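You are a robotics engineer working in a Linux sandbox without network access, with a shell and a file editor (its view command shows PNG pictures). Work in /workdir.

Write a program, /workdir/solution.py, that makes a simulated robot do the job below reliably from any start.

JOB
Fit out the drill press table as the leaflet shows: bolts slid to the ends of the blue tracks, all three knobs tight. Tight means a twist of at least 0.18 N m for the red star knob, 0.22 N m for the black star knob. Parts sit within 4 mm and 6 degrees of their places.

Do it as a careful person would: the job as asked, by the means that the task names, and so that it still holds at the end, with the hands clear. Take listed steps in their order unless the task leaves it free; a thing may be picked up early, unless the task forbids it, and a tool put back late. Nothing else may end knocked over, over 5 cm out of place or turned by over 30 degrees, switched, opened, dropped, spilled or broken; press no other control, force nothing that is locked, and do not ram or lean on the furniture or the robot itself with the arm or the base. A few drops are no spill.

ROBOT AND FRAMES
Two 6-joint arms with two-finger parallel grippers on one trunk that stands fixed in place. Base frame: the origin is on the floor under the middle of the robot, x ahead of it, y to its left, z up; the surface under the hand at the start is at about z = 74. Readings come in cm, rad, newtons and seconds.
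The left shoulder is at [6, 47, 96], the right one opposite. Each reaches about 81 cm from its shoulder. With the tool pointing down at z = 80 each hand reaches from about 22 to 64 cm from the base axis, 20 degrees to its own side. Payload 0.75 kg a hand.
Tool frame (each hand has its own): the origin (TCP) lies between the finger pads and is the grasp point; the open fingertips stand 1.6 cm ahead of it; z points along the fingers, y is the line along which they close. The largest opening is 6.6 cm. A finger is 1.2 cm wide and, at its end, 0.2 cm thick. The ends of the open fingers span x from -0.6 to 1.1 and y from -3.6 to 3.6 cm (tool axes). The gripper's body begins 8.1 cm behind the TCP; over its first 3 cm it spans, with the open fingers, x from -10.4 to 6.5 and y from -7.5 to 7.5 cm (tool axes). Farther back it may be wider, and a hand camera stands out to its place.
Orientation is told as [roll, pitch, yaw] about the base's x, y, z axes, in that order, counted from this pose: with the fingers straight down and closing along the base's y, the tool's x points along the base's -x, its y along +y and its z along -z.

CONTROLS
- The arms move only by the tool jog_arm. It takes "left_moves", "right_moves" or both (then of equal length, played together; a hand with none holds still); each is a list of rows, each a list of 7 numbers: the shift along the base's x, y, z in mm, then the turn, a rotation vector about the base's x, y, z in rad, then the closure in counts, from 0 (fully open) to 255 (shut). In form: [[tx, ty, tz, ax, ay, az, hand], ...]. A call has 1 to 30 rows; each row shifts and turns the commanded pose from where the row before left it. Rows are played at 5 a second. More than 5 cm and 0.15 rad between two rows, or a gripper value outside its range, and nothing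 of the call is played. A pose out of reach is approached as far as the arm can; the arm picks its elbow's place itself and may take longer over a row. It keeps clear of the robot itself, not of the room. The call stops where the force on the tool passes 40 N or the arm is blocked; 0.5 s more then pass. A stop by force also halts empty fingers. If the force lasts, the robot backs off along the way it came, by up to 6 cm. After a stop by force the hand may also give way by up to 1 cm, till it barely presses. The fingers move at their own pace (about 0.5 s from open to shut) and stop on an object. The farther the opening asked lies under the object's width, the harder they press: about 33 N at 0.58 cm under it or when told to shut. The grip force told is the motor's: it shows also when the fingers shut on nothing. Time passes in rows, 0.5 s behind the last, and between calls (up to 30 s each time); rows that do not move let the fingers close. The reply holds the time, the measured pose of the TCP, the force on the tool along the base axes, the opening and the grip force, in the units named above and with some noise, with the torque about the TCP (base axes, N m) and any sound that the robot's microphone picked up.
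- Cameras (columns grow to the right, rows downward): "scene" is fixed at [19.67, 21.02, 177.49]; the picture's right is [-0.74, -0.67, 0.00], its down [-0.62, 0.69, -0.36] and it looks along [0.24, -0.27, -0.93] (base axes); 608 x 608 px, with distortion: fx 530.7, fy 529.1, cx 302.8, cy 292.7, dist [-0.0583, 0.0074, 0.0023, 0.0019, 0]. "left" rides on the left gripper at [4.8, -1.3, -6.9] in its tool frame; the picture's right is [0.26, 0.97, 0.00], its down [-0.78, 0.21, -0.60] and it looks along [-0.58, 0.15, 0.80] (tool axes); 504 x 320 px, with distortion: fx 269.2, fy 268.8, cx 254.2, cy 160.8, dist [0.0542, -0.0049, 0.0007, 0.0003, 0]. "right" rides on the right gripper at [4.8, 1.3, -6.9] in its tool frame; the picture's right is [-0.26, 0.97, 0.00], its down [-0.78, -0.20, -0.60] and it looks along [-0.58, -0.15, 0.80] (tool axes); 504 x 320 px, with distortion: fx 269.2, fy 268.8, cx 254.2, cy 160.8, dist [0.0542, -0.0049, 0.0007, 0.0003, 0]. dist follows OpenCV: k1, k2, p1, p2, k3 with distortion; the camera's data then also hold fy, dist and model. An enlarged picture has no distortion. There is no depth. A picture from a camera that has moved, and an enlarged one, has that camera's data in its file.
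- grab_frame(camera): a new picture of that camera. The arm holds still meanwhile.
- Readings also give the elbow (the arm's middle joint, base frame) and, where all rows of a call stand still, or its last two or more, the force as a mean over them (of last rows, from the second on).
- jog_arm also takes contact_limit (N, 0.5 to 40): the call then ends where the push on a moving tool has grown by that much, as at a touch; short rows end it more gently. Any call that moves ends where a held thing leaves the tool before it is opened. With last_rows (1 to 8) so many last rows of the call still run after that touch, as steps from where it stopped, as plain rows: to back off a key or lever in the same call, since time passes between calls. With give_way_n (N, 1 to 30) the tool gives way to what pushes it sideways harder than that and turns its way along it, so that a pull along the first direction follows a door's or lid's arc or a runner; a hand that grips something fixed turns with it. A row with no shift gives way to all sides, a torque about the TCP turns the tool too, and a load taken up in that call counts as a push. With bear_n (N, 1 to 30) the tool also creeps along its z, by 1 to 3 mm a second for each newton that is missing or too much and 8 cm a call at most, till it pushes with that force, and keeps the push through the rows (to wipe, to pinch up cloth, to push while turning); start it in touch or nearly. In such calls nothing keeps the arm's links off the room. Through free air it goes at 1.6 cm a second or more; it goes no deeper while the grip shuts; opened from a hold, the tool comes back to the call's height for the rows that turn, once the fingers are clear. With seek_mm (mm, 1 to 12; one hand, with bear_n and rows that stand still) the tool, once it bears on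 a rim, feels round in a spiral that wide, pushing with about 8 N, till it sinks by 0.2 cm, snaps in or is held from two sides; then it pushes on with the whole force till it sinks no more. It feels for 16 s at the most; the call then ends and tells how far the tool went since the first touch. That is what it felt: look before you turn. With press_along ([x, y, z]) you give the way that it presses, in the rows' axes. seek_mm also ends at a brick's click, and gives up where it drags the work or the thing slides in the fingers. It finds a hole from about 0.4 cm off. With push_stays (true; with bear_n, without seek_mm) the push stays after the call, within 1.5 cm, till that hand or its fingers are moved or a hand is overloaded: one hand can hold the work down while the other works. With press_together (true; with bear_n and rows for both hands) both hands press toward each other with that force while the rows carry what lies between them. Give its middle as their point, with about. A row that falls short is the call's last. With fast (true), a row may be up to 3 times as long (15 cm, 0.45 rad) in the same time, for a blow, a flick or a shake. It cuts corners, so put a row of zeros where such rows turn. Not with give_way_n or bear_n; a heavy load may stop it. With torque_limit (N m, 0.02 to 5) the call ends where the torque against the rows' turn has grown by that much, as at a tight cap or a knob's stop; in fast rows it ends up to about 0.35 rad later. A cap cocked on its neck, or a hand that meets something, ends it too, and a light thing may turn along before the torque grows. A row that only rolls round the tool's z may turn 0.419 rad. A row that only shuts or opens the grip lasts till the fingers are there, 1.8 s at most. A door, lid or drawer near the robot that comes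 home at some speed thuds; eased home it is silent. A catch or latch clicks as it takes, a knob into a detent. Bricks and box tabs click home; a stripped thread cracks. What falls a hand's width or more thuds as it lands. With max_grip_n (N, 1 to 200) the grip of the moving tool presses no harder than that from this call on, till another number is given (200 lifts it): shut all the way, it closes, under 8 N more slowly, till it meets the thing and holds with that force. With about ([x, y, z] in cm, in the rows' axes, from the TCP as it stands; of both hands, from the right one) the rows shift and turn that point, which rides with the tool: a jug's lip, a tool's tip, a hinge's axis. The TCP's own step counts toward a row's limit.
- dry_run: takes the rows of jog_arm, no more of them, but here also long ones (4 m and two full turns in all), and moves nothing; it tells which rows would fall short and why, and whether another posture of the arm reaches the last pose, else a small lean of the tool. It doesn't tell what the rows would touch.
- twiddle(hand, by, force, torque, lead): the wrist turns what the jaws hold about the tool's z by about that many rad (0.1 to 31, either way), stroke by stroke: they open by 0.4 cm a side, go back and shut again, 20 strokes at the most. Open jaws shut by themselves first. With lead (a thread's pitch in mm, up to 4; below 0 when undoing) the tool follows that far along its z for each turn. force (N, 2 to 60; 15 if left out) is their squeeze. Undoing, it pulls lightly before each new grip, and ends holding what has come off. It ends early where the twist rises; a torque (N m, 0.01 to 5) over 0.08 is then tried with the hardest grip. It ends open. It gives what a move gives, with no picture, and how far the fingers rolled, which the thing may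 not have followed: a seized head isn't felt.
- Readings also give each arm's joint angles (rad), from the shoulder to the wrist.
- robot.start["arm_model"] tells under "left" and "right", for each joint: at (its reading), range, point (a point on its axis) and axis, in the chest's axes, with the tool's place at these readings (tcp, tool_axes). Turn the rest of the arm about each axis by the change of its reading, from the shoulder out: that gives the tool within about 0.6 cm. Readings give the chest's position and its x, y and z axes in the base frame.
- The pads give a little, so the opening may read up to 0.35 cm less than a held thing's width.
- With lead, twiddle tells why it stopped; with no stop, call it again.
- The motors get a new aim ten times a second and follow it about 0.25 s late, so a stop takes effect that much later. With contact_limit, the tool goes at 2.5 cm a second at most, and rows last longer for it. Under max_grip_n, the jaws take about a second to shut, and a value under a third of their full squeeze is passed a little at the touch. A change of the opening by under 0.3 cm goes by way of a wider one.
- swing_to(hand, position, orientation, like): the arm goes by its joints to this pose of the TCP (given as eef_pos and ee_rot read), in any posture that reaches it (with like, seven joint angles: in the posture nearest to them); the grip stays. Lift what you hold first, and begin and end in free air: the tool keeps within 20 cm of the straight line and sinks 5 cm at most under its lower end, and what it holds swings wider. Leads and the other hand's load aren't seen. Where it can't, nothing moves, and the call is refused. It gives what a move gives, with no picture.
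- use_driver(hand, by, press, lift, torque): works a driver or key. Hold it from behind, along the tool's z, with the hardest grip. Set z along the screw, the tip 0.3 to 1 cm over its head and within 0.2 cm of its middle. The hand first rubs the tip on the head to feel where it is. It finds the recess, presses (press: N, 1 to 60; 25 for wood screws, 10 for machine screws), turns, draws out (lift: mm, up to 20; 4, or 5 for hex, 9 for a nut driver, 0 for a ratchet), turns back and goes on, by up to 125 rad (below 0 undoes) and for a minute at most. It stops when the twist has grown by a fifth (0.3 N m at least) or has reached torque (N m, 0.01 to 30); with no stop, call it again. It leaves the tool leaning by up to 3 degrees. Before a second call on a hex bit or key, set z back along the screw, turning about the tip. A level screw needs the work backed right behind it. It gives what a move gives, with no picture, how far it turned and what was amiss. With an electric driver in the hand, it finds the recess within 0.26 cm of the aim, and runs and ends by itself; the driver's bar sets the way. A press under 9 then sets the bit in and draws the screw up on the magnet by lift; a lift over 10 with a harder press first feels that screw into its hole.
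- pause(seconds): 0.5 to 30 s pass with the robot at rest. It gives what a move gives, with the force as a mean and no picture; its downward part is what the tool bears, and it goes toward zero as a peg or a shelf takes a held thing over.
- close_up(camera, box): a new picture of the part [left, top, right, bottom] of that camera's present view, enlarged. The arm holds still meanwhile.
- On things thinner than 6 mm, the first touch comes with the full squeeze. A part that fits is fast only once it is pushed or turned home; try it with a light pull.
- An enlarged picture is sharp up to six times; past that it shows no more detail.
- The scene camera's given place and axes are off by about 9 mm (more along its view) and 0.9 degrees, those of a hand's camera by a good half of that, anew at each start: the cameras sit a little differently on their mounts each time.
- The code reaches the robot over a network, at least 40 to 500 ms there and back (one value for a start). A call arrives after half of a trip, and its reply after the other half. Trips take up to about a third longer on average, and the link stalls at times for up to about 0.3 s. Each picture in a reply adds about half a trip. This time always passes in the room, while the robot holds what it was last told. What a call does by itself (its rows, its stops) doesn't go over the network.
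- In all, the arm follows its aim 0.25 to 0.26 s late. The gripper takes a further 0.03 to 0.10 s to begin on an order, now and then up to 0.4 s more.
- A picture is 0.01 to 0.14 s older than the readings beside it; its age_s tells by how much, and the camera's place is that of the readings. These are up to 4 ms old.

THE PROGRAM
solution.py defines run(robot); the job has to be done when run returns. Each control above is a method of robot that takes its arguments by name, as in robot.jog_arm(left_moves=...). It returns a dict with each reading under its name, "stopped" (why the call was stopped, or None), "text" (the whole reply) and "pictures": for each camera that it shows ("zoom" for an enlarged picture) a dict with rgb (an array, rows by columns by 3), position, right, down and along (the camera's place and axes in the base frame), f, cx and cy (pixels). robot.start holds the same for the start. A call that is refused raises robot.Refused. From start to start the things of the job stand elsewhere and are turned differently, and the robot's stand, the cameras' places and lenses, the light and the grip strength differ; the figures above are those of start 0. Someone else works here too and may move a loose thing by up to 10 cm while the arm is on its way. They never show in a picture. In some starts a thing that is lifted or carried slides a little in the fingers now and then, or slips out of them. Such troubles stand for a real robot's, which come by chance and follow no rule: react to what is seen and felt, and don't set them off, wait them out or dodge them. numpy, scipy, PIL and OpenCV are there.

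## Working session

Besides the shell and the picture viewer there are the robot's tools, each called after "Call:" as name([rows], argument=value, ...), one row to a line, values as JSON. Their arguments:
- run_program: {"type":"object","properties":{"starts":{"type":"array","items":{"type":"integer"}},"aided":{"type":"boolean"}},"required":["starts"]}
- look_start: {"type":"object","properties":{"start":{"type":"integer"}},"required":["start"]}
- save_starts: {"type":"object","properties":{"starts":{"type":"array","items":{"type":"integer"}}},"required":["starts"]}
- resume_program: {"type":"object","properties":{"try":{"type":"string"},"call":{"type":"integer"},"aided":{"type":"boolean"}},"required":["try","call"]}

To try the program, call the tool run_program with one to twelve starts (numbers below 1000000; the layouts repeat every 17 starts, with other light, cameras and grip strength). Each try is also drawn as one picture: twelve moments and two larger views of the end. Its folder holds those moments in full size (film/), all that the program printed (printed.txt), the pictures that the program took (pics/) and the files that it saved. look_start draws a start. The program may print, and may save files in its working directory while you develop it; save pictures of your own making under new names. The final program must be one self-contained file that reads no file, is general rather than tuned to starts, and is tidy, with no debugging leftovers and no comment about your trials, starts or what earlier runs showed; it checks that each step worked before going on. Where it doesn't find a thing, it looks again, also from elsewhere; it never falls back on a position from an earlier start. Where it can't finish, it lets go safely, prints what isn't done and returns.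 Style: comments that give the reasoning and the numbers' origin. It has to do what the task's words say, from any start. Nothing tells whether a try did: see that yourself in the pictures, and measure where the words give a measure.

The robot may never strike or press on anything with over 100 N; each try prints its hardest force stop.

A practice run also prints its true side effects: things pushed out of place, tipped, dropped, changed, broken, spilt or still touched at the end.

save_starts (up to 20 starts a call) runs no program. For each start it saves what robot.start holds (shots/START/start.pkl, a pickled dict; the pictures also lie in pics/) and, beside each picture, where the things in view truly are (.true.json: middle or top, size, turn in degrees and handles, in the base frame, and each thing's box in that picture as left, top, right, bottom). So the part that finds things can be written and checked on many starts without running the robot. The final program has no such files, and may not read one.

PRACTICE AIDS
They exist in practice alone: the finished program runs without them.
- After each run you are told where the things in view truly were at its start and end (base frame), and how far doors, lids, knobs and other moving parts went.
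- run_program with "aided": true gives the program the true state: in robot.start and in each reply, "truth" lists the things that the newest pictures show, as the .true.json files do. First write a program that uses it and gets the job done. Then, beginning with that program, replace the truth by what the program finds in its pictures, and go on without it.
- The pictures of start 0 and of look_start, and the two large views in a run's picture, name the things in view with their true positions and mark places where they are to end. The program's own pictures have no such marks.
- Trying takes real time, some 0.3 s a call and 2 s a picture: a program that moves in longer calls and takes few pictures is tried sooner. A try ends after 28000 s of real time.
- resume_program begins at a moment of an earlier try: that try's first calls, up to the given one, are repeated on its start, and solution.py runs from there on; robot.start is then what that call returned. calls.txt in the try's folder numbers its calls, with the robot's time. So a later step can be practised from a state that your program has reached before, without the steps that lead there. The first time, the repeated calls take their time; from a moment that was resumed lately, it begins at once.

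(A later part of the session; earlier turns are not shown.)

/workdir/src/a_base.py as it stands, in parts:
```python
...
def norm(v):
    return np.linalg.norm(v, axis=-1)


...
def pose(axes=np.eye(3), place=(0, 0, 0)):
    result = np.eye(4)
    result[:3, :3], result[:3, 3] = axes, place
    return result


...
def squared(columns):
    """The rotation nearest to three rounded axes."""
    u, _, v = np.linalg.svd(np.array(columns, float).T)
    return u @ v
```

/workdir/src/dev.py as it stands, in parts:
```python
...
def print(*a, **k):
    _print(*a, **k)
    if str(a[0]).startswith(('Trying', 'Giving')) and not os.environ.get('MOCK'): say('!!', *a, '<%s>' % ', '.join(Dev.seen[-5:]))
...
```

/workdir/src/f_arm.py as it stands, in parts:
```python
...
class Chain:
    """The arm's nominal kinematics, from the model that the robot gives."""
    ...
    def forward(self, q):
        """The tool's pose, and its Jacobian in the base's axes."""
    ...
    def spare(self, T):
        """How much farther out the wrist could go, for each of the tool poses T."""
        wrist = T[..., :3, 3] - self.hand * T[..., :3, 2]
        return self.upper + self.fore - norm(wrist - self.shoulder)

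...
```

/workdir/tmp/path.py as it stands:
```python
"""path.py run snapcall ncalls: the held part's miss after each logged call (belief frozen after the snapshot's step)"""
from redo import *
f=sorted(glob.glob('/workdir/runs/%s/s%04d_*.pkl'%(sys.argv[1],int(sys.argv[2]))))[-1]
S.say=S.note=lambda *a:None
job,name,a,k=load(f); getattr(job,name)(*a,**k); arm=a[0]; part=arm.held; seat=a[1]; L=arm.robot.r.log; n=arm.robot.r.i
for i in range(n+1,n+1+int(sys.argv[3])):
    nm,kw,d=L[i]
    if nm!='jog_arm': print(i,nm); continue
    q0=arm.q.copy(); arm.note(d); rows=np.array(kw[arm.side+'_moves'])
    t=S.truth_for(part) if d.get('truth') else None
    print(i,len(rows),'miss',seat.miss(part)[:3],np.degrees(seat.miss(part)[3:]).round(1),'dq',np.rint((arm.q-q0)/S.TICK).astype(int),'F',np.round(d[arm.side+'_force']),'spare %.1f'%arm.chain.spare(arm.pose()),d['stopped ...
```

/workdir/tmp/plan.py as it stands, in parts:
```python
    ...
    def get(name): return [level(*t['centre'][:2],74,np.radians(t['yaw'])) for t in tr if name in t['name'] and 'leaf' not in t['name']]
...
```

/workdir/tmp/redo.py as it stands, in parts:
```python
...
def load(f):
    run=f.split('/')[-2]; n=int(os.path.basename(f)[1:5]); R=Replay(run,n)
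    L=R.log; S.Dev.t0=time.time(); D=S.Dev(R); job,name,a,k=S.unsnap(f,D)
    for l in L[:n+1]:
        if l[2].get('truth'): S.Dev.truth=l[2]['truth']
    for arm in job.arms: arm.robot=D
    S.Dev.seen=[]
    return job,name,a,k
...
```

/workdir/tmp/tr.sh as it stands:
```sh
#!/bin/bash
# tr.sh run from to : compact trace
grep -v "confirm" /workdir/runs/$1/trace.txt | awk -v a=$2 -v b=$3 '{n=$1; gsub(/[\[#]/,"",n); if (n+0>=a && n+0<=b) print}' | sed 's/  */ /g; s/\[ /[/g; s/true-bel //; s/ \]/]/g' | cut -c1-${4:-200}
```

View /workdir/tmp/m.png

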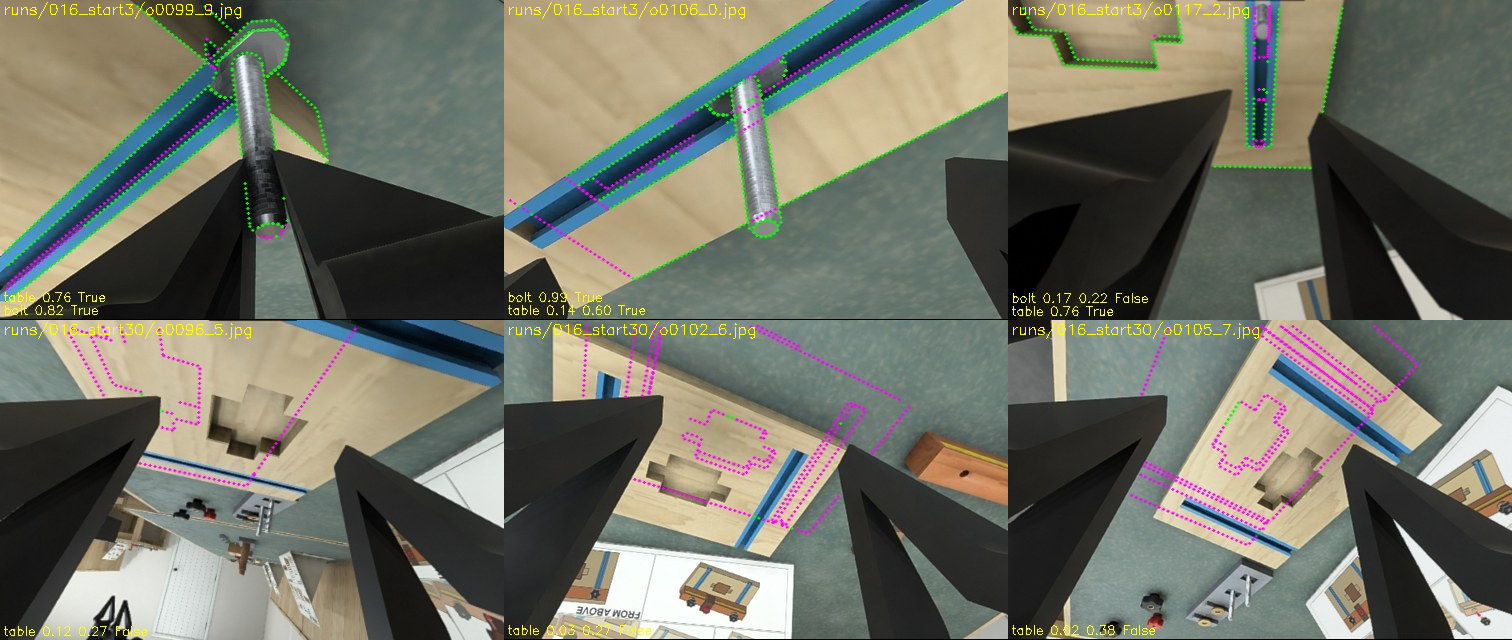

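```bash
cd /workdir/tmp; cat redo.py; cat > an1.py <<'E'
from redo import *
import pickle
def show(run,side,calls):
    L=pickle.load(open('/workdir/runs/%s/log.pkl'%run,'rb')); st=L[0][2]
    ch=S.Chain(st['arm_model'][side],S.pose(S.squared(st['chest axes']),st['chest position']))
    for i in calls:
        n,k,d=L[i]
        if side+'_eef_pos' not in d: continue
        T=S.pose(S.Rotation.from_euler('xyz',d[side+'_ee_rot']).as_matrix()@S.DOWN,d[side+'_eef_pos'])
        rows=np.array(k.get(side+'_moves',[[0]*7]))
        print(i,len(rows),'spare %.1f'%ch.spare(T),'rot',np.degrees(d[side+'_ee_rot']).round(1),'cmd',rows[:,:3].sum(0).round(1),np.degrees(rows[:,3:6].sum(0)).round(1),'F',np.round(d[side+'_force']),'q',np.round(d[side+'_joint angles'],2),(d.get('stopped') or '')[:12])
show('016_start3','right',range(93,106)); show('016_start25','right',range(152,165))
E
python3 an1.py
```

```text
"""Re-run recorded steps with the present code: redo.py run glob [slip]"""
import sys,os,glob,re; os.environ['NOSNAP']='1'; sys.path[:0]=['/workdir','/workdir/tmp']
import solution as S, numpy as np, time
from replay import Replay, End
out='/workdir/tmp/w'; os.chdir(out)
def load(f):
    run=f.split('/')[-2]; n=int(os.path.basename(f)[1:5]); R=Replay(run,n)
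    L=R.log; S.Dev.t0=time.time(); D=S.Dev(R); job,name,a,k=S.unsnap(f,D)
    for l in L[:n+1]:
        if l[2].get('truth'): S.Dev.truth=l[2]['truth']
    for arm in job.arms: arm.robot=D
    S.Dev.seen=[]
    return job,name,a,k
if __name__=='__main__':
    for f in glob.glob('o*.jpg'): os.remove(f)
    for pat in sys.argv[1:]:
        for f in sorted(glob.glob('/workdir/runs/'+pat)):
            job,name,a,k=load(f)
            if name=='watch' and os.environ.get('SLIP'): a=(a[0],a[1],float(os.environ['SLIP']),*a[3:])
            try: getattr(job,name)(*a,**k)
            except (S.Failed,End) as e: print(f[-30:],repr(e),S.Dev.seen)
94 20 spare 2.3 rot [ -3.7 -23.5  47.4] cmd [-83.   27.4 -26.4] [ 0.1 -0.3  0.4] F [1. 3. 5.] q [ 1.28  1.03  0.    0.74 -0.27  1.04  0.57] 
95 11 spare 2.4 rot [ -4.  -23.9  47.6] cmd [0.3 0.1 1. ] [-0.  -0.3  0.1] F [1. 4. 5.] q [ 1.28  1.02  0.    0.76 -0.28  1.03  0.57] 
97 10 spare 2.3 rot [ -4.  -24.   48.1] cmd [  9.  -2. -16.] [-0.1  0.   0.6] F [2. 9. 8.] q [ 1.27  1.04  0.    0.75 -0.28  1.    0.55] 
98 5 spare 2.3 rot [ -3.8 -23.5  48.5] cmd [10.  -1.   6.5] [0.3 0.4 0.2] F [ -8. -14.   5.] q [ 1.26  1.05  0.    0.74 -0.26  1.02  0.53] 
100 17 spare 0.9 rot [ -3.8 -23.4  48.5] cmd [115.6 -36.5   1.4] [ 0.2 -0.3  0.1] F [-19. -29.   2.] q [ 1.05  1.15  0.    0.54 -0.17  1.07  0.27] 
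101 2 spare 0.9 rot [ -3.9 -23.4  48.7] cmd [-4.   4.  14.1] [ 0.7 -0.5  0.4] F [15. 27.  1.] q [ 1.05  1.15  0.    0.54 -0.17  1.07  0.27] 
102 4 spare 0.9 rot [ -3.9 -23.5  48.6] cmd [0. 0. 0.] [0. 0. 0.] F [ 4. 10. -0.] q [ 1.05  1.15  0.    0.53 -0.17  1.08  0.27] 
103 7 spare 1.0 rot [ -4.  -23.5  48.7] cmd [-2.8 -4.5 55.8] [ 0.7 -0.4  0.1] F [17. 29. -4.] q [ 1.05  1.07  0.    0.56 -0.16  1.13  0.26] 
104 4 spare 1.0 rot [ -4.  -23.4  48.7] cmd [0. 0. 0.] [0. 0. 0.] F [ 4.  8. -6.] q [ 1.05  1.07  0.    0.56 -0.16  1.13  0.26] 
105 3 spare 4.4 rot [ -4.5 -23.5  49.2] cmd [-25.2 -24.5  -2.1] [ 0.1 -0.4  0.4] F [15. 26. -4.] q [ 1.07  0.86  0.    0.96 -0.2   0.94  0.31] 
152 11 spare 10.7 rot [ -6.7 -29.6  37.9] cmd [-128.2  105.3  -40. ] [-2.6  2.4 34.3] F [1. 0. 5.] q [ 0.93  0.67  0.    1.4  -0.41  0.64  0.58] 
154 20 spare 1.5 rot [ -5.5 -28.3  35.8] cmd [81.3 51.2  7.2] [ 1.8 -1.6 -1.3] F [-17. -21.  -3.] q [ 0.86  1.09  0.    0.64 -0.25  0.97  0.36] stopped in r
156 10 spare 1.4 rot [ -4.5 -30.4  35.4] cmd [-8.4  1.7 14. ] [ 2.3 -4.2  0.7] F [3. 5. 1.] q [ 0.86  1.07  0.    0.63 -0.24  0.96  0.36] stopped in r
157 13 spare 4.1 rot [ -5.9 -31.4  36.8] cmd [-20.3  -9.4  -2.5] [ 0.5 -2.6  0.8] F [22. 25. -6.] q [ 0.88  0.95  0.    0.94 -0.32  0.77  0.44] 
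159 4 spare 1.8 rot [ -6.7 -31.   36.7] cmd [18.8  5.8 -5.1] [-2.   1.8 -0.9] F [-23. -27.   0.] q [ 0.87  1.04  0.    0.69 -0.29  0.93  0.38] 
160 8 spare 1.2 rot [ -4.9 -30.6  35.2] cmd [-2.4  3.3 20.9] [ 1.9 -1.8  0.2] F [-3. -3. -2.] q [ 0.86  1.08  0.    0.6  -0.25  0.98  0.36] stopped in r
162 13 spare 3.2 rot [ -6.4 -30.5  40.8] cmd [-16.   -3.5  -9.8] [ 0.2 -2.2  4.8] F [25. 27. -6.] q [ 0.87  0.99  0.    0.85 -0.26  0.8   0.32] 
163 10 spare 4.3 rot [ -6.1 -30.8  40.7] cmd [-8.9 -5.7  0.8] [0.1 0.3 0.2] F [17. 20. -6.] q [ 0.87  0.94  0.    0.95 -0.27  0.76  0.34] 
```

```bash
cd /workdir/tmp; cat > an2.py <<'E'
from redo import *
import pickle
for f in sorted(glob.glob('/workdir/runs/01[0-6]*/log.pkl')):
    L=pickle.load(open(f,'rb')); st=L[0][2]
    if len(L)<60: continue
    o=f.split('/')[-2]
    for side in ('left','right'):
        ch=S.Chain(st['arm_model'][side],S.pose(S.squared(st['chest axes']),st['chest position'])); R=[]
        for n,k,d in L:
            if side+'_moves' not in k or d.get('stopped'): continue
            T=S.pose(S.Rotation.from_euler('xyz',d[side+'_ee_rot']).as_matrix()@S.DOWN,d[side+'_eef_pos'])
            J=ch.forward(np.array(d[side+'_joint angles'])[S.JOINTS])[1]
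            tau=J[:3].T@d[side+'_force']/100+J[3:].T@d[side+'_torque']
            R.append([ch.spare(T),np.linalg.norm(d[side+'_force']),*tau[1:3]])
        R=np.array(R)
        if len(R)<20: continue
        far=R[R[:,0]<12]
        if len(far)<5: o+=' | %s few'%side[0]; continue
        o+=' | %s n%3d F*sqrt(sp) %3.0f sh %5.1f %4.1f el %5.1f %4.1f'%(side[0],len(far),np.percentile(far[:,1]*np.sqrt(far[:,0]),97),*np.percentile(far[:,2],[3,97]),*np.percentile(far[:,3],[3,97]))
    print(o)
print(ch.upper,ch.fore,ch.hand)
E
python3 an2.py; cat plan.py | head -40
```

```text
010_start1 | l n 69 F*sqrt(sp)  69 sh  -5.5  5.7 el  -7.5  7.9 | r n 80 F*sqrt(sp)  82 sh  -3.9  5.2 el  -6.9  7.0
010_start2 | l n 28 F*sqrt(sp)  59 sh  -4.4  5.0 el  -8.1  6.6
010_start5 | l n 29 F*sqrt(sp)  76 sh  -4.8  6.1 el  -7.3  8.2 | r n 36 F*sqrt(sp)  59 sh  -2.9  4.2 el  -4.5  6.5
010_start7 | r n105 F*sqrt(sp)  78 sh  -3.8  5.3 el  -6.9  7.6
010_start9 | l n 16 F*sqrt(sp)  75 sh  -2.4  4.1 el  -6.5  6.4 | r n 58 F*sqrt(sp)  65 sh  -3.7  4.6 el  -6.7  6.4
011_start1 | r n 82 F*sqrt(sp)  57 sh  -3.3  4.2 el  -5.2  6.8
012_start17 | l n328 F*sqrt(sp)  63 sh -10.4  5.9 el  -8.6  7.0 | r n 93 F*sqrt(sp)  70 sh  -3.8  4.5 el  -8.0  6.2
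012_start18 | l n 74 F*sqrt(sp)  69 sh  -3.9  5.3 el  -7.1  7.8 | r n282 F*sqrt(sp)  70 sh  -5.6  4.4 el  -7.2  6.6
012_start19 | l n 89 F*sqrt(sp)  75 sh  -4.5  5.0 el  -8.1  7.0
012_start22 | l n 26 F*sqrt(sp)  61 sh  -7.1  5.8 el  -6.4  9.5 | r n 45 F*sqrt(sp)  69 sh  -3.3  5.0 el  -6.0  6.8
012_start26 | r n 43 F*sqrt(sp)  65 sh  -3.7  4.8 el  -7.1  6.4
012_start3 | l n 39 F*sqrt(sp)  74 sh  -2.9  4.6 el  -4.9  6.9 | r n113 F*sqrt(sp)  63 sh  -3.2  4.1 el  -6.5  6.5
012_start4 | l n 17 F*sqrt(sp)  75 sh  -2.2  5.3 el  -5.4  6.8 | r n110 F*sqrt(sp)  66 sh  -5.8  4.8 el  -7.6  7.2
012_start41 | l n 77 F*sqrt(sp)  70 sh  -2.9  4.4 el  -6.1  6.7 | r n169 F*sqrt(sp)  74 sh  -5.1  4.5 el  -6.2  7.7
013_start1 | l n274 F*sqrt(sp)  68 sh  -4.2  5.4 el  -4.1  7.6
013_start2 | l n274 F*sqrt(sp)  64 sh  -4.1  4.9 el  -3.8  7.0
013_start5 | r n274 F*sqrt(sp)  59 sh  -3.6  4.4 el  -3.4  6.5
013_start7 | r n274 F*sqrt(sp)  69 sh  -4.3  5.5 el  -4.3  7.1
014_start1 | l n117 F*sqrt(sp)  71 sh  -4.4  4.2 el  -7.5  7.8
014_start2 | l n108 F*sqrt(sp)  72 sh  -4.2  4.0 el  -6.5  7.5
014_start3 | r n114 F*sqrt(sp)  63 sh  -3.5  3.5 el  -5.9  5.5
014_start5 | r n119 F*sqrt(sp)  65 sh  -3.9  3.8 el  -6.2  6.8
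016_start23 | l n 80 F*sqrt(sp)  65 sh  -3.5  4.7 el  -7.5  7.9 | r n110 F*sqrt(sp)  62 sh  -3.8  4.5 el  -5.6  5.7
016_start25 | l n113 F*sqrt(sp)  69 sh  -4.8  5.4 el  -6.5  7.5 | r n190 F*sqrt(sp)  70 sh  -4.7  5.5 el  -6.9  7.6
016_start28 | l n 42 F*sqrt(sp)  62 sh  -3.9  5.2 el  -4.8  8.7 | r n 49 F*sqrt(sp)  67 sh  -4.2  4.6 el  -6.2  6.1
016_start3 | l n 40 F*sqrt(sp)  64 sh  -2.9  3.9 el  -5.5  6.7 | r n 44 F*sqrt(sp)  62 sh  -4.5  4.4 el  -5.7  6.2
016_start30 | l n  9 F*sqrt(sp)  65 sh  -3.2  2.0 el  -5.7  6.2 | r few
016_start4 | l n 52 F*sqrt(sp)  70 sh  -3.9  4.4 el  -7.3  7.1 | r n 66 F*sqrt(sp)  69 sh  -4.2  4.8 el  -6.7  6.0
30.584759276476248 30.00090998619875 19.97140706109612
from lay import *
import mock,sys,time
from multiprocessing import Pool
def make(n):
    J=Job(mock.Mock(n)); tr=truth(n)
    pic=Picture(J.robot.start['pictures']['scene'],J.camera); S=Survey(pic)
    def get(name): return [level(*t['centre'][:2],74,np.radians(t['yaw'])) for t in tr if name in t['name'] and 'leaf' not in t['name']]
    for t,name,k in ((J.table,'table',0),(J.board,'board',0),(J.fence,'fence',0),(J.insert,'insert',0),(J.block,'block',0),(J.knobs[0],'black',0),(J.knobs[1],'black',1),(J.knobs[2],'red',0)):
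        g=get(name)
        if len(g)>k: t.put(g[k],np.zeros(6))
        else: print(n,'missing',name); t.put(level(45,-45,74,0),np.zeros(6))
    J.leaflet.put(level(68,2,74,-np.pi/2),np.zeros(6)); J.stock_board(); J.assign_seats()
    o=S.bench(); x0=np.sort(o[:,0])[1]
    J.outline=apply(inv(J.camera.pose()),np.c_[rectangle(EDGE.get(n,x0),88,-60,70),np.full(4,74)]); return J,x0
EDGE={}
def one(n):
    J,x0=make(n); t0=time.time(); im=canvas(n); cv2.line(im,tuple(px([x0,70]).tolist()),tuple(px([x0,-70]).tolist()),(0,150,0))
    T=J.table.pose(); g=J.holding(J.table,T).min()
    try: way,hit=J.route()
    except Failed as e: print(n,e,'grip',g); return im
    E=shift(*way[-1])@T
    for b in [FOOTPRINT]+LANES: cv2.polylines(im,[px(apply(E,np.c_[b,np.zeros(4)]))],True,(0,160,0),1)
    cv2.polylines(im,[px(way+T[:3,3])],False,(255,0,255),2)
    print(n,'edge',x0,'grip %.1f cost %.1f'%(g,J.plan_cost),way[-1][:2],[t.name for t in hit],' '.join('%.1f%s'%((min(e)[0]),'*'*int(e[1]<e[0])) for e in [[np.array([x[0]]) for x in J.effort(p,E[None])] for p in J.parts]),'%.0fs'%(time.time()-t0),flush=True)
    return im
if __name__=='__main__':
    show(Pool(2).map(one,range(17),1),cols=4,scale=.9)
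```

```bash
cd /workdir/tmp; cat > an3.py <<'E'
from redo import *
import pickle
A=[]
for f in sorted(glob.glob('/workdir/runs/01[0-6]*/log.pkl')):
    L=pickle.load(open(f,'rb')); st=L[0][2]
    if len(L)<60: continue
    for side in ('left','right'):
        ch=S.Chain(st['arm_model'][side],S.pose(S.squared(st['chest axes']),st['chest position'])); R=[]
        for n,k,d in L:
            if side+'_moves' not in k or not np.abs(np.array(k[side+'_moves'])[:,:3]).sum()>3: continue
            T=S.pose(S.Rotation.from_euler('xyz',d[side+'_ee_rot']).as_matrix()@S.DOWN,d[side+'_eef_pos'])
            R.append([ch.spare(T),np.linalg.norm(d[side+'_force']),'force' in (d.get('stopped') or '')])
        if not R: continue
        R=np.array(R); A+=list(R); m=R[:,0]<2.5
        if m.sum()>2 and '013' not in f: print(f.split('/')[-2],side[0],'n<2.5:',m.sum(),'stops',int(R[m,2].sum()),'max %.0f'%R[m&(R[:,2]==0),1].max(initial=0),'stop spares',np.round(np.sort(R[R[:,2]==1,0])[-6:],1))
A=np.array(A)
for a,b in zip([0,.7,1.2,1.6,2,2.5,3,3.5,4,5,6,8],[.7,1.2,1.6,2,2.5,3,3.5,4,5,6,8,12]):
    m=(A[:,0]>=a)&(A[:,0]<b); ok=m&(A[:,2]==0); print(a,b,m.sum(),'stops',int(A[m,2].sum()),np.percentile(A[ok,1],[50,90,100]).round() if ok.any() else '')
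E
python3 an3.py
```

```text
010_start1 r n<2.5: 10 stops 0 max 37 stop spares []
012_start17 l n<2.5: 116 stops 6 max 39 stop spares [0.8 0.9 1.  1.2 1.4 1.5]
012_start17 r n<2.5: 6 stops 0 max 37 stop spares []
012_start18 r n<2.5: 14 stops 0 max 38 stop spares []
012_start19 l n<2.5: 7 stops 0 max 37 stop spares []
012_start22 l n<2.5: 4 stops 0 max 37 stop spares []
012_start22 r n<2.5: 3 stops 0 max 30 stop spares []
012_start26 r n<2.5: 5 stops 0 max 30 stop spares []
012_start3 l n<2.5: 4 stops 0 max 37 stop spares []
012_start4 l n<2.5: 4 stops 0 max 29 stop spares []
012_start4 r n<2.5: 18 stops 0 max 34 stop spares []
012_start41 r n<2.5: 7 stops 2 max 39 stop spares [1.2 1.4]
014_start1 l n<2.5: 6 stops 0 max 37 stop spares []
014_start5 r n<2.5: 12 stops 0 max 37 stop spares []
016_start23 l n<2.5: 10 stops 1 max 39 stop spares [1.1]
016_start23 r n<2.5: 20 stops 0 max 34 stop spares []
016_start25 l n<2.5: 11 stops 2 max 40 stop spares [1.5 1.8]
016_start25 r n<2.5: 50 stops 24 max 37 stop spares [1.7 1.8 1.9 1.9 1.9 1.9]
016_start28 l n<2.5: 6 stops 1 max 40 stop spares [1.7]
016_start3 r n<2.5: 8 stops 0 max 34 stop spares []
016_start4 l n<2.5: 5 stops 0 max 36 stop spares []
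0 0.7 11 stops 0 [10. 15. 25.]
0.7 1.2 36 stops 8 [24. 35. 39.]
1.2 1.6 60 stops 20 [20. 36. 39.]
1.6 2 94 stops 9 [20. 37. 40.]
2 2.5 133 stops 0 [24. 37. 39.]
2.5 3 208 stops 0 [16. 34. 38.]
3 3.5 321 stops 0 [15. 33. 37.]
3.5 4 353 stops 0 [10. 29. 35.]
4 5 590 stops 0 [12. 28. 34.]
5 6 312 stops 0 [10. 28. 33.]
6 8 612 stops 0 [ 9. 25. 30.]
8 12 846 stops 0 [ 9. 21. 26.]
```

```bash
cd /workdir; tmp/tr.sh 016_start23 0 520 170 | grep -v tighten | head -90
```

```text
[10 t25] calibrate True [0.31 -0.31 -0.02] <finge 1.00, finge 1.00>
[15 t32] calibrate True [-0.22 -0.34 -0.08] <finge 1.00, finge 0.94>
[92 t221] survey tab 0.1/0 har 0.1/0 fen 0.2/0 ins 0.2/0 sto 0.2/-0 bla 0.4/0 bla 0.3/-0 red 0.3/1 leaf True off [-1 5 -9 -3 -2 15] [-13 8 -17 26 16 -17] <inser -1.00, st
[92 t221] route [-15. -4.5 0.] ['insert'] <>
[103 t256] grasp left insert True gap 5.48 lean 0 miss [0.01 -0.01 0.11] <inser 0.99, inser 0.99>
[107 t264] watch miss [0.07 -0.04 4.] [-1. -0. 0.] hand [-0.01 0. -0.08] F [3. -2. 6.] [0.08 0.08 0.1] y0 tilt 0 <inser 0.99>
[110 t270] watch miss [-0.07 -0.06 0.72] [0. -0. -0.] hand [-0.01 -0. -0.08] F [4. -1. 6.] [0.05 0.05 0.08] y0 tilt 1 <inser 1.00>
[112 t274] watch miss [0.01 0.06 -0.08] [0. 0. 0.] hand [-0.01 -0. -0.08] F [-6. -2. 8.] [0.07 0.07 0.08] y-0 tilt 1 <inser 1.00>
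[118 t283] inspect False [-4.08 -27.66 -1.01] insert bel [-4.08 -28.86 0.69] y-120 t0.0 | [0.15 0.02 0.01] y0 tilt 0 <inser 0.99>
[118 t283] set_aside insert bel [-4.08 -28.86 0.69] y-120 t0.0 | [0.15 0.02 0.01] y0 tilt 0 <>
[118 t283] route [-15. -4.5 0.] [] <>
[127 t308] grasp left table True gap 5.43 lean 0 miss [0.02 0. 0.11] <table 0.80, table 0.88>
[137 t326] pull tab 0.1/-0 har 0.1/0 fen 0.1/0 ins 0.2/-0 sto 0.1/-0 bla 0.3/0 bla 0.2/0 red 0.3/1 leaf True off [0 1 1 -2 -7 16] [-12 8 -17 26 15 -17] <table 0.91>
[137 t326] route [0. 0. 0.] [] <>
[150 t369] grasp right bolt True gap 0.63 lean 25 miss [-0.02 -0.02 0.05] <hardw 0.88, bolt 0.88, hardw 0.90, bolt 0.97>
[154 t376] watch miss [0.12 -0.11 3.85] [0. -0. -2.] hand [-0. -0. -0.07] F [0. 3. 4.] [0.04 0.09 0.05] y0 tilt 0 <bolt 0.88, table 0.81>
[157 t382] watch miss [-0.02 0.03 0.6] [-0. 0. 1.] hand [-0.03 -0.01 -0.05] F [2. 4. 5.] [0.06 0.05 -0.] y0 tilt 0 <bolt 0.93, table 0.93>
[159 t386] watch miss [-0.16 -0.02 -0.06] [0. 0. -0.] hand [-0.04 -0.01 -0.05] F [-1. -7. 4.] [0.07 0.07 0.06] y0 tilt 0 <bolt 0.93, table 0.90>
[165 t396] inspect False [15.51 -13.25 0.82] bolt bel [6.01 -7.01 5.1] y91 t0.0 | [-0.03 0.04 0.] y-1 tilt 0 <table 0.76, bolt 0.94>
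[165 t396] set_aside bolt bel [6.01 -7.01 5.1] y91 t0.0 | [-0.03 0.04 0.] y-1 tilt 0 <>
[178 t433] grasp left bolt True gap 0.61 lean 0 miss [0.01 0.1 0.04] <table 0.82, bolt 0.96, table 0.89, bolt 0.88>
[182 t441] watch miss [-0.21 -0.69 4.26] [0. 1. -0.] hand [0.09 -0.01 -0.13] F [3. -2. 6.] [0.01 0.12 -0.03] y0 tilt 0 <bolt 0.82, table 0.88>
[184 t446] watch miss [-0.06 -0.02 1.32] [-0. 0. 0.] hand [0.1 -0.01 -0.14] F [-11. 10. 3.] [-0.02 0.03 -0.09] y-0 tilt 0 <bolt 0.93, table 0.76>
[187 t451] watch miss [-0.06 1.79 -0.01] [-0. -0. 0.] hand [0.1 -0. -0.13] F [-14. 12. 5.] [-0.05 -0.04 -0.06] y-0 tilt 1 <bolt 0.98, table 0.83>
[194 t465] inspect True [-0.11 -0.02 0.01] bolt bel [-9.58 6.21 4.29] y-176 t0.5 | [0.07 -0.03 0.01] y-4 tilt 0 <table 0.83, bolt 0.98>
[206 t498] grasp right bolt True gap 0.60 lean 37 miss [0.06 -0.01 0.09] <hardw 0.87, bolt 0.83, hardw 0.92, bolt 0.98>
[210 t508] watch miss [0.34 9.16 3.82] [-0. -0. 0.] hand [-0.04 -0.01 -0.08] F [0. -2. 4.] [0.02 0.06 0.01] y1 tilt 0 <bolt 0.96, table 0.93>
[213 t516] watch miss [0.02 -0.04 1.26] [-0. 0. 0.] hand [-0.04 -0.01 -0.08] F [12. 31. -6.] [-0.01 -0.02 0.07] y1 tilt 0 <bolt 0.73 0.73 0.72, table -1.00>
[216 t524] watch miss [-0.01 0.55 0.35] [-2. 0. -1.] hand [-0.05 -0.01 -0.06] F [8. 25. -6.] [-0.07 0.05 0.08] y0 tilt 2 <bolt 0.79, table 0.18 0.88>
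[219 t531] watch miss [0.02 -0.02 1.24] [-0. -0. -0.] hand [-0.04 -0.01 -0.07] F [12. 31. -6.] [-0.01 0.06 -0.02] y0 tilt 0 <bolt 0.78, table -1.00>
[222 t536] watch miss [0. 0.5 0.35] [-3. -0. -0.] hand [-0.07 -0.02 -0.02] F [7. 24. -6.] [0.09 0.15 0.08] y-2 tilt 3 <bolt 0.57 0.77, table 0.21 0.90>
[226 t546] watch miss [0.14 -0.2 1.26] [-1. -0. -0.] hand [-0.05 -0.01 -0.05] F [12. 29. -5.] [0.03 0.01 0.06] y-2 tilt 1 <bolt 0.85, table -1.00>
[229 t552] watch miss [0.06 1.86 -0.11] [0. 0. -0.] hand [-0.07 -0.01 -0.03] F [11. 26. -6.] [0.07 0.04 0.03] y-2 tilt 0 <bolt 0.76, table 0.84>
[236 t566] inspect True [0.07 -0.04 0.] bolt bel [9.56 6.2 4.28] y178 t0.2 | [-0.06 0.08 0.02] y2 tilt 0 <table 0.81, bolt 0.98>
[247 t594] grasp left insert True gap 5.51 lean 0 miss [0.02 -0.01 0.1] <inser 0.99, inser 0.99>
[251 t602] watch miss [-0.14 -0.1 5.25] [0. 0. -0.] hand [-0.02 0.01 -0.07] F [-0. 2. 4.] [-0.01 -0.1 0.05] y0 tilt 0 <inser 0.99, table 0.73 0.74>
[254 t611] watch miss [-0.1 0.01 2.12] [-0. 0. 0.] hand [-0.02 0. -0.06] F [1. -4. 5.] [-0.02 -0.13 0.08] y1 tilt 1 <inser 0.96, table 0.82>
[256 t615] watch miss [0.01 0.04 0.99] [0. -0. -0.] hand [-0.02 0. -0.06] F [2. -4. 7.] [-0.02 -0.08 0.11] y0 tilt 1 <inser 0.92, table 0.78>
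[262 t624] inspect True [-0.03 0.03 0.03] insert bel [-0.03 -1.17 1.73] y180 t0.7 | [0.02 -0.06 -0.03] y0 tilt 0 <table 0.76, inser 0.86>
[272 t649] grasp left fence True gap 3.94 lean 0 miss [0. 0. 0.09] <fence 0.70 0.55, fence 0.86>
[276 t656] watch miss [-0.28 -0.17 8.4] [-1. 0. 0.] hand [-0.04 0. -0.1] F [-15. 22. -6.] [0.01 -0.15 -0.1] y-0 tilt 1 <fence 0.89, table 0.96>
[279 t663] watch miss [-0.01 0.04 5.36] [-0. 0. -0.] hand [-0.04 0. -0.1] F [2. -4. 4.] [0.01 -0.11 -0.06] y0 tilt 0 <fence 0.89, table 0.86>
[281 t668] watch miss [0.11 -0.1 3.87] [0. -0. 0.] hand [-0.04 0. -0.1] F [-3. 3. 2.] [-0.02 -0.06 0.03] y-0 tilt 0 <fence 0.89, table 0.90>
[283 t672] watch miss [0.02 0.09 -0.02] [0. 0. 0.] hand [-0.04 0. -0.1] F [1. -0. 4.] [0. -0.03 0.02] y-0 tilt 0 <fence 0.94, table 0.94>
[289 t682] inspect True [0.02 0.1 -0.01] fence bel [0.02 6.35 5.19] y0 t0.2 | [0.02 -0.07 0.01] y-0 tilt 0 <table 0.91, fence 0.90>
[301 t714] grasp right washer True gap 2.14 lean 18 miss [-0. -0. -0.03] <hardw 0.94, washe 0.77, hardw 0.86, washe 0.76>
[305 t720] watch miss [-0. -0.01 4.95] [1. 0. 0.] hand [0.01 -0.02 0.03] F [-16. -23. -0.] [0.03 -0.02 0.03] y7 tilt 1 <washe 0.84, table 0.98, bolt 1.00>
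[308 t727] watch miss [-0.04 0. 1.47] [0. -0. -0.] hand [0.01 -0.02 0.04] F [6. 4. 5.] [0.02 -0.02 0.01] y-7 tilt 0 <washe 0.81, table 0.68 0.68, bolt -1.00>
[310 t733] watch miss [-0.08 0.01 0.51] [-0. -0. 0.] hand [0.01 -0.02 0.02] F [4. 4. 4.] [-0.01 -0.02 -0.02] y-7 tilt 1 <washe 0.50 0.51 0.53, table 0.68 0.68, bolt 1.00>
[316 t747] inspect True [-0.06 0.05 -0.] washer bel [-9.5 6.17 6.11] y93 t0.5 | [0.01 -0.06 -0.01] y7 tilt 0 <table 0.67 0.67, washe 0.70 0.72>
[324 t766] grasp right washer True gap 2.12 lean 0 miss [-0.06 -0. 0.09] <hardw 0.93, washe 1.00, hardw 0.89, washe 0.87>
[328 t773] watch miss [-0.24 -0.22 4.83] [0. -0. 0.] hand [0.06 -0.02 -0.09] F [10. 20. -3.] [0.01 0.01 0.01] y7 tilt 1 <washe 0.75 0.75 0.74, table 0.77, bolt 0.84>
[330 t780] watch miss [-0.03 0.02 1.65] [-0. 0. -0.] hand [0.06 -0.01 -0.11] F [1. 3. 6.] [0.02 0.01 0.09] y6 tilt 1 <washe 0.61 0.60 0.62, table 0.81, bolt 1.00>
[332 t786] watch miss [-0.03 0. 0.55] [-0. -0. 0.] hand [0.06 -0.01 -0.12] F [2. 3. 5.] [-0. 0.01 0.09] y6 tilt 1 <washe 0.52 0.55 0.56, table 0.84, bolt 0.92>
[338 t798] inspect True [-0.01 0.07 -0.03] washer bel [9.56 6.2 6.12] y118 t0.5 | [0.02 -0.04 -0.02] y-6 tilt 0 <table 0.74 0.75, washe 0.72 0.78>
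[346 t820] grasp right black knob True gap 3.55 lean 18 miss [0.04 -0.02 0.01] <black 0.87, black 0.77>
[350 t829] watch miss [0.16 0.15 3.91] [-1. -1. -0.] hand [0.02 -0.01 -0.02] F [1. 5. 5.] [0.07 0.09 -0.01] y1 tilt 1 <black 0.68 0.70 0.69, table 0.87>
[353 t839] watch miss [-0.09 0.1 0.52] [0. -0. 0.] hand [0.01 -0.01 -0.03] F [3. 8. 2.] [0.04 -0.03 -0.02] y1 tilt 2 <black 0.66 0.71 0.71, table 0.81>
[355 t845] watch miss [-0.03 0.02 0.02] [0. 0. -0.] hand [0.01 -0.01 -0.04] F [-5. -14. 4.] [0.05 -0.03 -0.03] y1 tilt 2 <black 0.65 0.71 0.73, table 0.82>
[361 t858] inspect False [-12.82 13.88 -3.67] black knob bel [3.96 -6.94 3.5] y-59 t0.0 | [0.04 -0.06 -0.] y0 tilt 0 <table 0.89, black 0.77>
[361 t858] set_aside black knob bel [3.96 -6.94 3.5] y-59 t0.0 | [0.04 -0.06 -0.] y0 tilt 0 <>
[372 t893] grasp left black knob True gap 3.55 lean 0 miss [0.02 -0.02 0.01] <table 0.73 0.73, black 0.89, table 0.83, black 0.83>
[376 t899] watch miss [0.12 -0.06 4.69] [-1. -2. 0.] hand [-0.13 0.01 0.06] F [-23. 25. -4.] [0.11 -0.13 0.08] y0 tilt 1 <black 0.69 0.69 0.71, table 0.94, bolt -1.00>
[379 t907] watch miss [0.07 0.15 0.95] [0. -0. 0.] hand [-0.14 0.01 0.06] F [26. -29. -2.] [0.05 -0.15 0.12] y-0 tilt 2 <black 0.67 0.69 0.71, table 0.93, bolt -1.00>
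[381 t915] watch miss [0.07 0.03 0.54] [-0. -0. -0.] hand [-0.14 0.01 0.06] F [25. -27. -1.] [0.01 -0.05 0.12] y-0 tilt 1 <black 0.69 0.71 0.69, table 0.88, bolt -1.00>
 #382 jog_arm stopped in row 3 (left hand): the torque grew by the amount asked; the commanded pose is now the measured one
[391 t938] !! Trying again: the black knob is not where it was. <table 0.77, black 0.11 0.09>
[391 t938] recover False missing ['black knob']
 #395 jog_arm stops so far: 1, the hardest at 40 N | stopped in row 4 (left hand): the force on the tool passed its limit at 40 N (the readings are from after the stop); 
[404 t965] recognise black knob False <black 0.11 0.09, table 0.89, black 0.13 0.11, table 0.92, black 0.11 0.15>
[412 t985] recognise black knob False <table 0.92, black 0.16 0.19, table 0.91, black 0.08 0.08>
[505 t1179] !! Trying again: the black knob is not to be seen. <>
[505 t1179] recover False missing ['black knob']
[518 t1214] recognise black knob False <table 0.89, black 0.14 0.15, table 0.91, black 0.09 0.08>
```

```bash
cd /workdir/tmp; ls ../runs/016_start23/s02[0-3]*; python3 path.py 016_start23 212 9; python3 path.py 016_start23 225 3;  python3 path.py 016_start3 95 4; python3 path.py 016_start25 126 4; python3 path.py 016_start28 120 4; python3 path.py 016_start23 183 4
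```

```text
../runs/016_start23/s0209_watch.pkl
../runs/016_start23/s0212_watch.pkl
../runs/016_start23/s0215_watch.pkl
../runs/016_start23/s0218_watch.pkl
../runs/016_start23/s0221_watch.pkl
../runs/016_start23/s0225_watch.pkl
../runs/016_start23/s0228_watch.pkl
../runs/016_start23/s0234_inspect.pkl
../runs/016_start23/s0236_fit_plain.pkl
../runs/016_start23/s0236_grasp.pkl
214 10 miss [-0.11  0.61  0.15] [-0.8  0.5 -0.1] dq [ -4 -22  71  23 -50 -39] F [10. 29. -6.] spare 3.0 
215 4 miss [0.19 1.44 0.37] [-0.7  0.5  0.2] dq [ -3 -28  50  11 -14 -21] F [ 8. 25. -6.] spare 3.8 
216 close_up
217 4 miss [0.33 0.5  0.14] [ 1.2 -0.   1.5] dq [   8   57 -117  -39   71   51] F [-11. -27.   2.] spare 2.2 
218 10 miss [0.26 0.9  1.24] [1.1 0.1 1.5] dq [ -3 -25  26   2  -1  -5] F [12. 31. -6.] spare 2.5 
219 close_up
220 10 miss [0.21 1.53 0.19] [0.8 1.  1.3] dq [ -2 -18  59  11 -43 -30] F [10. 28. -6.] spare 3.3 
221 4 miss [0.42 2.25 0.37] [0.7 1.  1.6] dq [ -3 -25  47  13 -16 -22] F [ 7. 24. -6.] spare 4.1 
222 close_up
227 10 miss [-0.08  0.6  -0.13] [-0.   0.2  0.1] dq [ -4  -2  31   2 -21 -19] F [10. 28. -6.] spare 3.0 
228 4 miss [-0.04  1.85 -0.12] [0.1 0.1 0.2] dq [ -8 -32  64  13 -22 -27] F [11. 26. -6.] spare 4.0 
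229 close_up
97 10 miss [-0.16  0.82 -0.09] [0.3 0.4 0. ] dq [-11  14   3   3 -22 -12] F [2. 9. 8.] spare 2.5 
98 5 miss [-0.13  1.15 -0.08] [-0.   0.1  0.5] dq [ -6   3  -7  11   5 -16] F [ -8. -14.   5.] spare 2.4 
99 close_up
100 17 miss [ 0.   13.71 -0.04] [0.4 0.3 0.5] dq [-136   66 -131   63   35 -168] F [-19. -29.   2.] spare 1.0 
128 10 miss [-0.12  0.65 -0.07] [0.1 0.2 0.1] dq [ 11  13  10  -3 -24  23] F [ 8. -4. 12.] spare 13.9 
129 5 miss [-0.11  1.61 -0.05] [-0.1  0.1  0.2] dq [14 -5 10 -3 -3 17] F [ 16. -12.  -3.] spare 14.1 
130 close_up
131 20 miss [-0.08 17.28  0.02] [-0.9  1.   0.2] dq [230 -45  83 -12 -47 238] F [-5. 17.  0.] spare 16.8 
122 10 miss [-0.02  0.8  -0.13] [ 0.1  0.7 -0. ] dq [ -5  -8  47  -8 -44   5] F [20. 21. -5.] spare 3.9 
123 4 miss [-0.1   1.91 -0.13] [-0.3  0.2 -0.1] dq [-14 -11  22  15  -4 -21] F [20. 21. -5.] spare 4.3 
124 close_up
125 19 miss [ 0.04 17.35 -0.04] [-0.2  0.2 -0.2] dq [-176 -131  255  106  -60 -263] F [18. 13. -7.] spare 9.7 
185 8 miss [ 0.    0.98 -0.02] [ 0.5 -0.1 -0. ] dq [  6  29 -16  11 -14  -3] F [-13.  10.   7.] spare 15.8 
186 3 miss [-0.05  1.79 -0.01] [ 0.  -0.2  0. ] dq [  9  14 -25  -4  16  12] F [-14.  12.   5.] spare 15.0 
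187 close_up
188 21 miss [-0.09 17.46 -0.04] [-0.5 -0.2  0. ] dq [ 119  302 -583   -4  285  123] F [-23.  28.   2.] spare 2.2 
```

```bash
cd /workdir; cp -r src tmp/src_v16; cat tmp/ed.py; cat tmp/mock.py; cat tmp/mockrun.py; cat tmp/bench.py tmp/case.py tmp/cases.py | head -120
```

```text
def sub(f,a,b):
    s=open('/workdir/src/'+f).read(); assert a in s,(f,a[:70]); open('/workdir/src/'+f,'w').write(s.replace(a,b,1))
def between(f,a,b,new):
    s=open('/workdir/src/'+f).read(); i=s.index(a); j=s.index(b,i+1) if b else len(s); open('/workdir/src/'+f,'w').write(s[:i]+new+s[j:])
"""Kinematic mock robot: checks row limits and reach, no physics. Pictures are the start's."""
import pickle,json,numpy as np,sys
sys.path.insert(0,'/workdir/tmp')
from lib import Chain,pose,squared,turn,turn_of,norm,inv,JOINTS,SAG,FRICTION,DOWN,TICK,Rotation,Picture
class Mock:
    class Refused(Exception): pass
    def __init__(s,n):
        s.start=pickle.load(open('/workdir/shots/%d/start.pkl'%n,'rb'))
        s.truth=json.load(open('/workdir/shots/%d/pics/000_scene.true.json'%n))['things']; s.start['truth']=s.truth
        ch=pose(squared(s.start['chest axes']),s.start['chest position']); s.t=0; s.calls=0
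        s.a={}
        for k in ('left','right'):
            c=Chain(s.start['arm_model'][k],ch); q=np.array(s.start[k+'_joint angles'])[JOINTS]
            s.a[k]=dict(c=c,q=q,T=c.forward(q+SAG)[0],g=0,m=inv(c.forward(q)[0])@Picture(s.start['pictures'][k],None).read)
    def reply(s):
        s.calls+=1
        if s.calls>20000: raise KeyboardInterrupt('too many calls')
        r=dict(t=s.t,stopped=None,text='',truth=s.truth)
        for k,a in s.a.items():
            q=np.round(a['q']/TICK)*TICK; T=a['c'].forward(q)[0]
            r[k+'_eef_pos']=T[:3,3]; r[k+'_ee_rot']=Rotation.from_matrix(T[:3,:3]@DOWN).as_euler('xyz'); r[k+'_finger_gap']=6.6*(1-a['g']/255)
            r[k+'_force']=[0,0,0]; r[k+'_torque']=[0,0,0]; r[k+'_gripper_force']=0; r[k+'_joint angles']=list(np.insert(q,2,0))
        return r
    def jog_arm(s,left_moves=None,right_moves=None,**kw):
        for k,rows in (('left',left_moves),('right',right_moves)):
            if not rows: continue
            a=s.a[k]; assert 1<=len(rows)<=30
            for r in rows:
                assert np.isfinite(r).all() and norm(np.array(r[:3]))<=50 and norm(np.array(r[3:6]))<=(0.41 if norm(np.cross(r[3:6],a['T'][:3,2]))<0.002 else 0.15) and 0<=r[6]<=255,r
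                a['T']=pose(turn(r[3:6])@a['T'][:3,:3],a['T'][:3,3]+np.array(r[:3])/10); a['g']=r[6]
                c=a['c'].inverse(a['T']); assert norm(a['c'].forward(c)[0][:3,3]-a['T'][:3,3])<0.3,('out of reach',k,a['T'][:3,3])
                a['q']=np.clip(a['q'],c-SAG*1.2-FRICTION*.9,c-SAG*1.2+FRICTION*.9); s.t+=0.2
                assert a['c'].forward(a['q'])[0][2,3]>73.5,'in the bench'
        s.t+=0.7; return s.reply()
    def pic(s,k):
        p=dict(s.start['pictures'][k])
        if k in s.a:
            a=s.a[k]; T=a['c'].forward(np.round(a['q']/TICK)*TICK)[0]@a['m']; p.update(right=T[:3,0],down=T[:3,1],along=T[:3,2],position=T[:3,3])
        s.t+=0.2; s.calls+=1; return p
    def grab_frame(s,camera): return dict(text='',pictures={camera:s.pic(camera)})
    def close_up(s,camera,box): return dict(text='',pictures={'zoom':s.pic(camera)})
    def swing_to(s,hand,position,orientation,like=None):
        a=s.a[hand]; a['T']=pose(Rotation.from_euler('xyz',orientation).as_matrix()@DOWN,position); a['q']=a['c'].inverse(a['T']); return s.reply()
    def pause(s,seconds): s.t+=seconds; return s.reply()
    def twiddle(s,hand,**kw): s.a[hand]['g']=0; return s.reply()
"""Kinematic run of the whole job with perception stubbed by the truth."""
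import sys,os; os.environ['MOCK']='1'; sys.path[:0]=['/workdir','/workdir/tmp']
import numpy as np, solution as S, mock
from lay import truth
def main(n,quiet=False):
    tr=truth(n); R=mock.Mock(n)
    def find(j,things,needed=True):
        for a in j.arms: j.park(a)
        if j.outline is None:
            o=S.Survey(S.Picture(R.start['pictures']['scene'],j.camera)).bench(); j.outline=S.apply(S.inv(j.camera.pose()),np.c_[S.rectangle(min(27,np.sort(o[:,0])[1]),88,-60,70),np.full(4,74)])
        k=0
        for t in things:
            if t.name=='leaflet': t.put(S.level(67,2,74,-np.pi/2),np.zeros(6)); continue
            key={'table':'press table','black knob':'black','red knob':'red star','fence':'cherry fence'}.get(t.name,t.name)
            g=[x for x in tr if key in x['name']]; x=g[k if key=='black' else 0]; k+=key=='black'
            t.put(S.level(*x['centre'][:2],74,np.radians(x['yaw'])),np.zeros(6))
    S.Cell.find=find; S.Cell.fit=lambda *a,**k:True; S.Picture.cover=lambda *a:None
    g=S.Arm.grip
    def grip(a,gap):
        import inspect
        f=inspect.currentframe().f_back
        g(a,f.f_locals['part'].width if gap==0 else gap)
    S.Arm.grip=grip
    def twist(a):
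        k=a.held; k.n=getattr(k,'n',0)+1; return 0.5 if k.n>8 else 0.03
    S.Arm.twist=twist
    S.run(R)
if __name__=='__main__': main(int(sys.argv[1]))
"""bench.py stride pats: shares at the believed pose and at displaced poses"""
from case import *
from multiprocessing import Pool
def one(f):
    job,pic,thing,a,k=case(f); B=job.belief; x,P=B.x.copy(),B.P.copy(); base=thing.base
    slips=a[1] if len(a)>1 else [np.zeros(6)]; frame=a[2] if len(a)>2 else None
    thing.loosen(slips[0],frame); r=S._align(pic,thing,job.scenery()); pos=r[0]; neg=None
    if pos is not None and thing.parent not in job.arms:
        g=np.random.default_rng(len(f)+sum(map(ord,f))); B.x,B.P=x.copy(),P.copy(); t=g.uniform(0,6.3); d=g.uniform(3,6)
        thing.base=base@S.level(d*np.cos(t),d*np.sin(t),0,g.normal()*0.2); thing.loosen(slips[-1],frame); neg=S._align(pic,thing,job.scenery())[0]
    return os.path.basename(f),thing.name+(' held' if thing.parent in job.arms else ''),pos,neg
if __name__=='__main__':
    R=Pool(2).map(one,files(*sys.argv[2:])[::int(sys.argv[1])],4); pickle.dump(R,open('bench.pkl','wb'))
    for n in sorted({r[1] for r in R}):
        p=[r[2] for r in R if r[1]==n and r[2] is not None]; q=[r[3] for r in R if r[1]==n and r[3] is not None]
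        if p: print('%-18s n%3d pos %s neg %s'%(n,len(p),np.percentile(p,[0,10,25,50]),np.percentile(q,[50,75,90,100]) if q else ''))
import sys,os,glob,pickle,gzip; os.environ['NOSNAP']='1'; sys.path[:0]=['/workdir','/workdir/tmp']
import solution as S, numpy as np
os.chdir('/workdir/tmp/w')
def case(f):
    class U(pickle.Unpickler):
        def persistent_load(s,p):
            return S.named_shapes().get(p[1]) if p[0]=='shape' else pickle.loads(p[1]) if p[0]=='reply' else np.frombuffer(p[1],np.uint8).reshape(p[2]).astype(np.float32) if p[0]=='rgb' and p[1] else None
        def find_class(s,m,n): return getattr(S,n) if m=='solution' else super().find_class(m,n)
    job,picture,thing,a,k,S.Dev.truth=U(gzip.open(f)).load()
    for arm in job.arms: S.refresh(arm)
    if hasattr(picture,'vis'): del picture.vis
    return job,picture,thing,a,k
def files(*pats): return sorted(f for p in pats for f in glob.glob('/workdir/tmp/cases/'+p+'*'))
"""cases.py runglob : dump every fit call of the recorded steps to tmp/cases/"""
from redo import *
import pickle,gzip
from multiprocessing import Pool
os.makedirs('/workdir/tmp/cases',exist_ok=True)
S.register(); S.overlay=lambda *a:None; S.say=S.note=lambda *a:None
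names={id(v):n for n,v in S.named_shapes().items()}
class P(pickle.Pickler):
    def persistent_id(s,o):
        if isinstance(o,S.Shape): return ('shape',names.get(id(o)))
        if isinstance(o,S.Dev): return ('robot',)
        if isinstance(o,dict) and 'stopped' in o: return ('reply',pickle.dumps({k:v for k,v in o.items() if k not in('pictures','arm_model')}))
        if isinstance(o,np.ndarray) and o.ndim==3 and o.size>300000: return ('rgb',o.astype(np.uint8).tobytes() if o is cur[1] else None,o.shape)
cur=[None,None]; _f=S.Cell.fit
def fit(job,picture,thing,*a,**k):
    cur[1]=picture.rgb
    with gzip.open('/workdir/tmp/cases/%s_%04d_%s_%s.pkl'%(cur[0][0],S.Dev.n,cur[0][1],thing.name[:5].replace(' ','')),'wb',1) as f: P(f).dump((job,picture,thing,a,k,S.Dev.truth))
    return _f(job,picture,thing,*a,**k)
S.Cell.fit=fit
def one(f):
    job,name,a,k=load(f); cur[0]=(f.split('/')[-2].replace('start',''),name)
    try: getattr(job,name)(*a,**k)
    except BaseException as e: pass
if __name__=='__main__':
    Pool(2).map(one,sorted(f for pat in sys.argv[1:] for n in ('watch','inspect','grasp','regrip') for f in glob.glob('/workdir/runs/%s/s*_%s.pkl'%(pat,n))),4)
```

```bash
cd /workdir/tmp; export OMP_NUM_THREADS=1; time timeout 560 python3 cases.py '016_start*' 2>&1 | tail -3; ls cases | grep -c ^016; ls cases | grep ^016 | grep watch_bolt | wc -l
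```

```text
931
115
real	9m20.046s
user	0m0.883s
sys	0m0.163s
```

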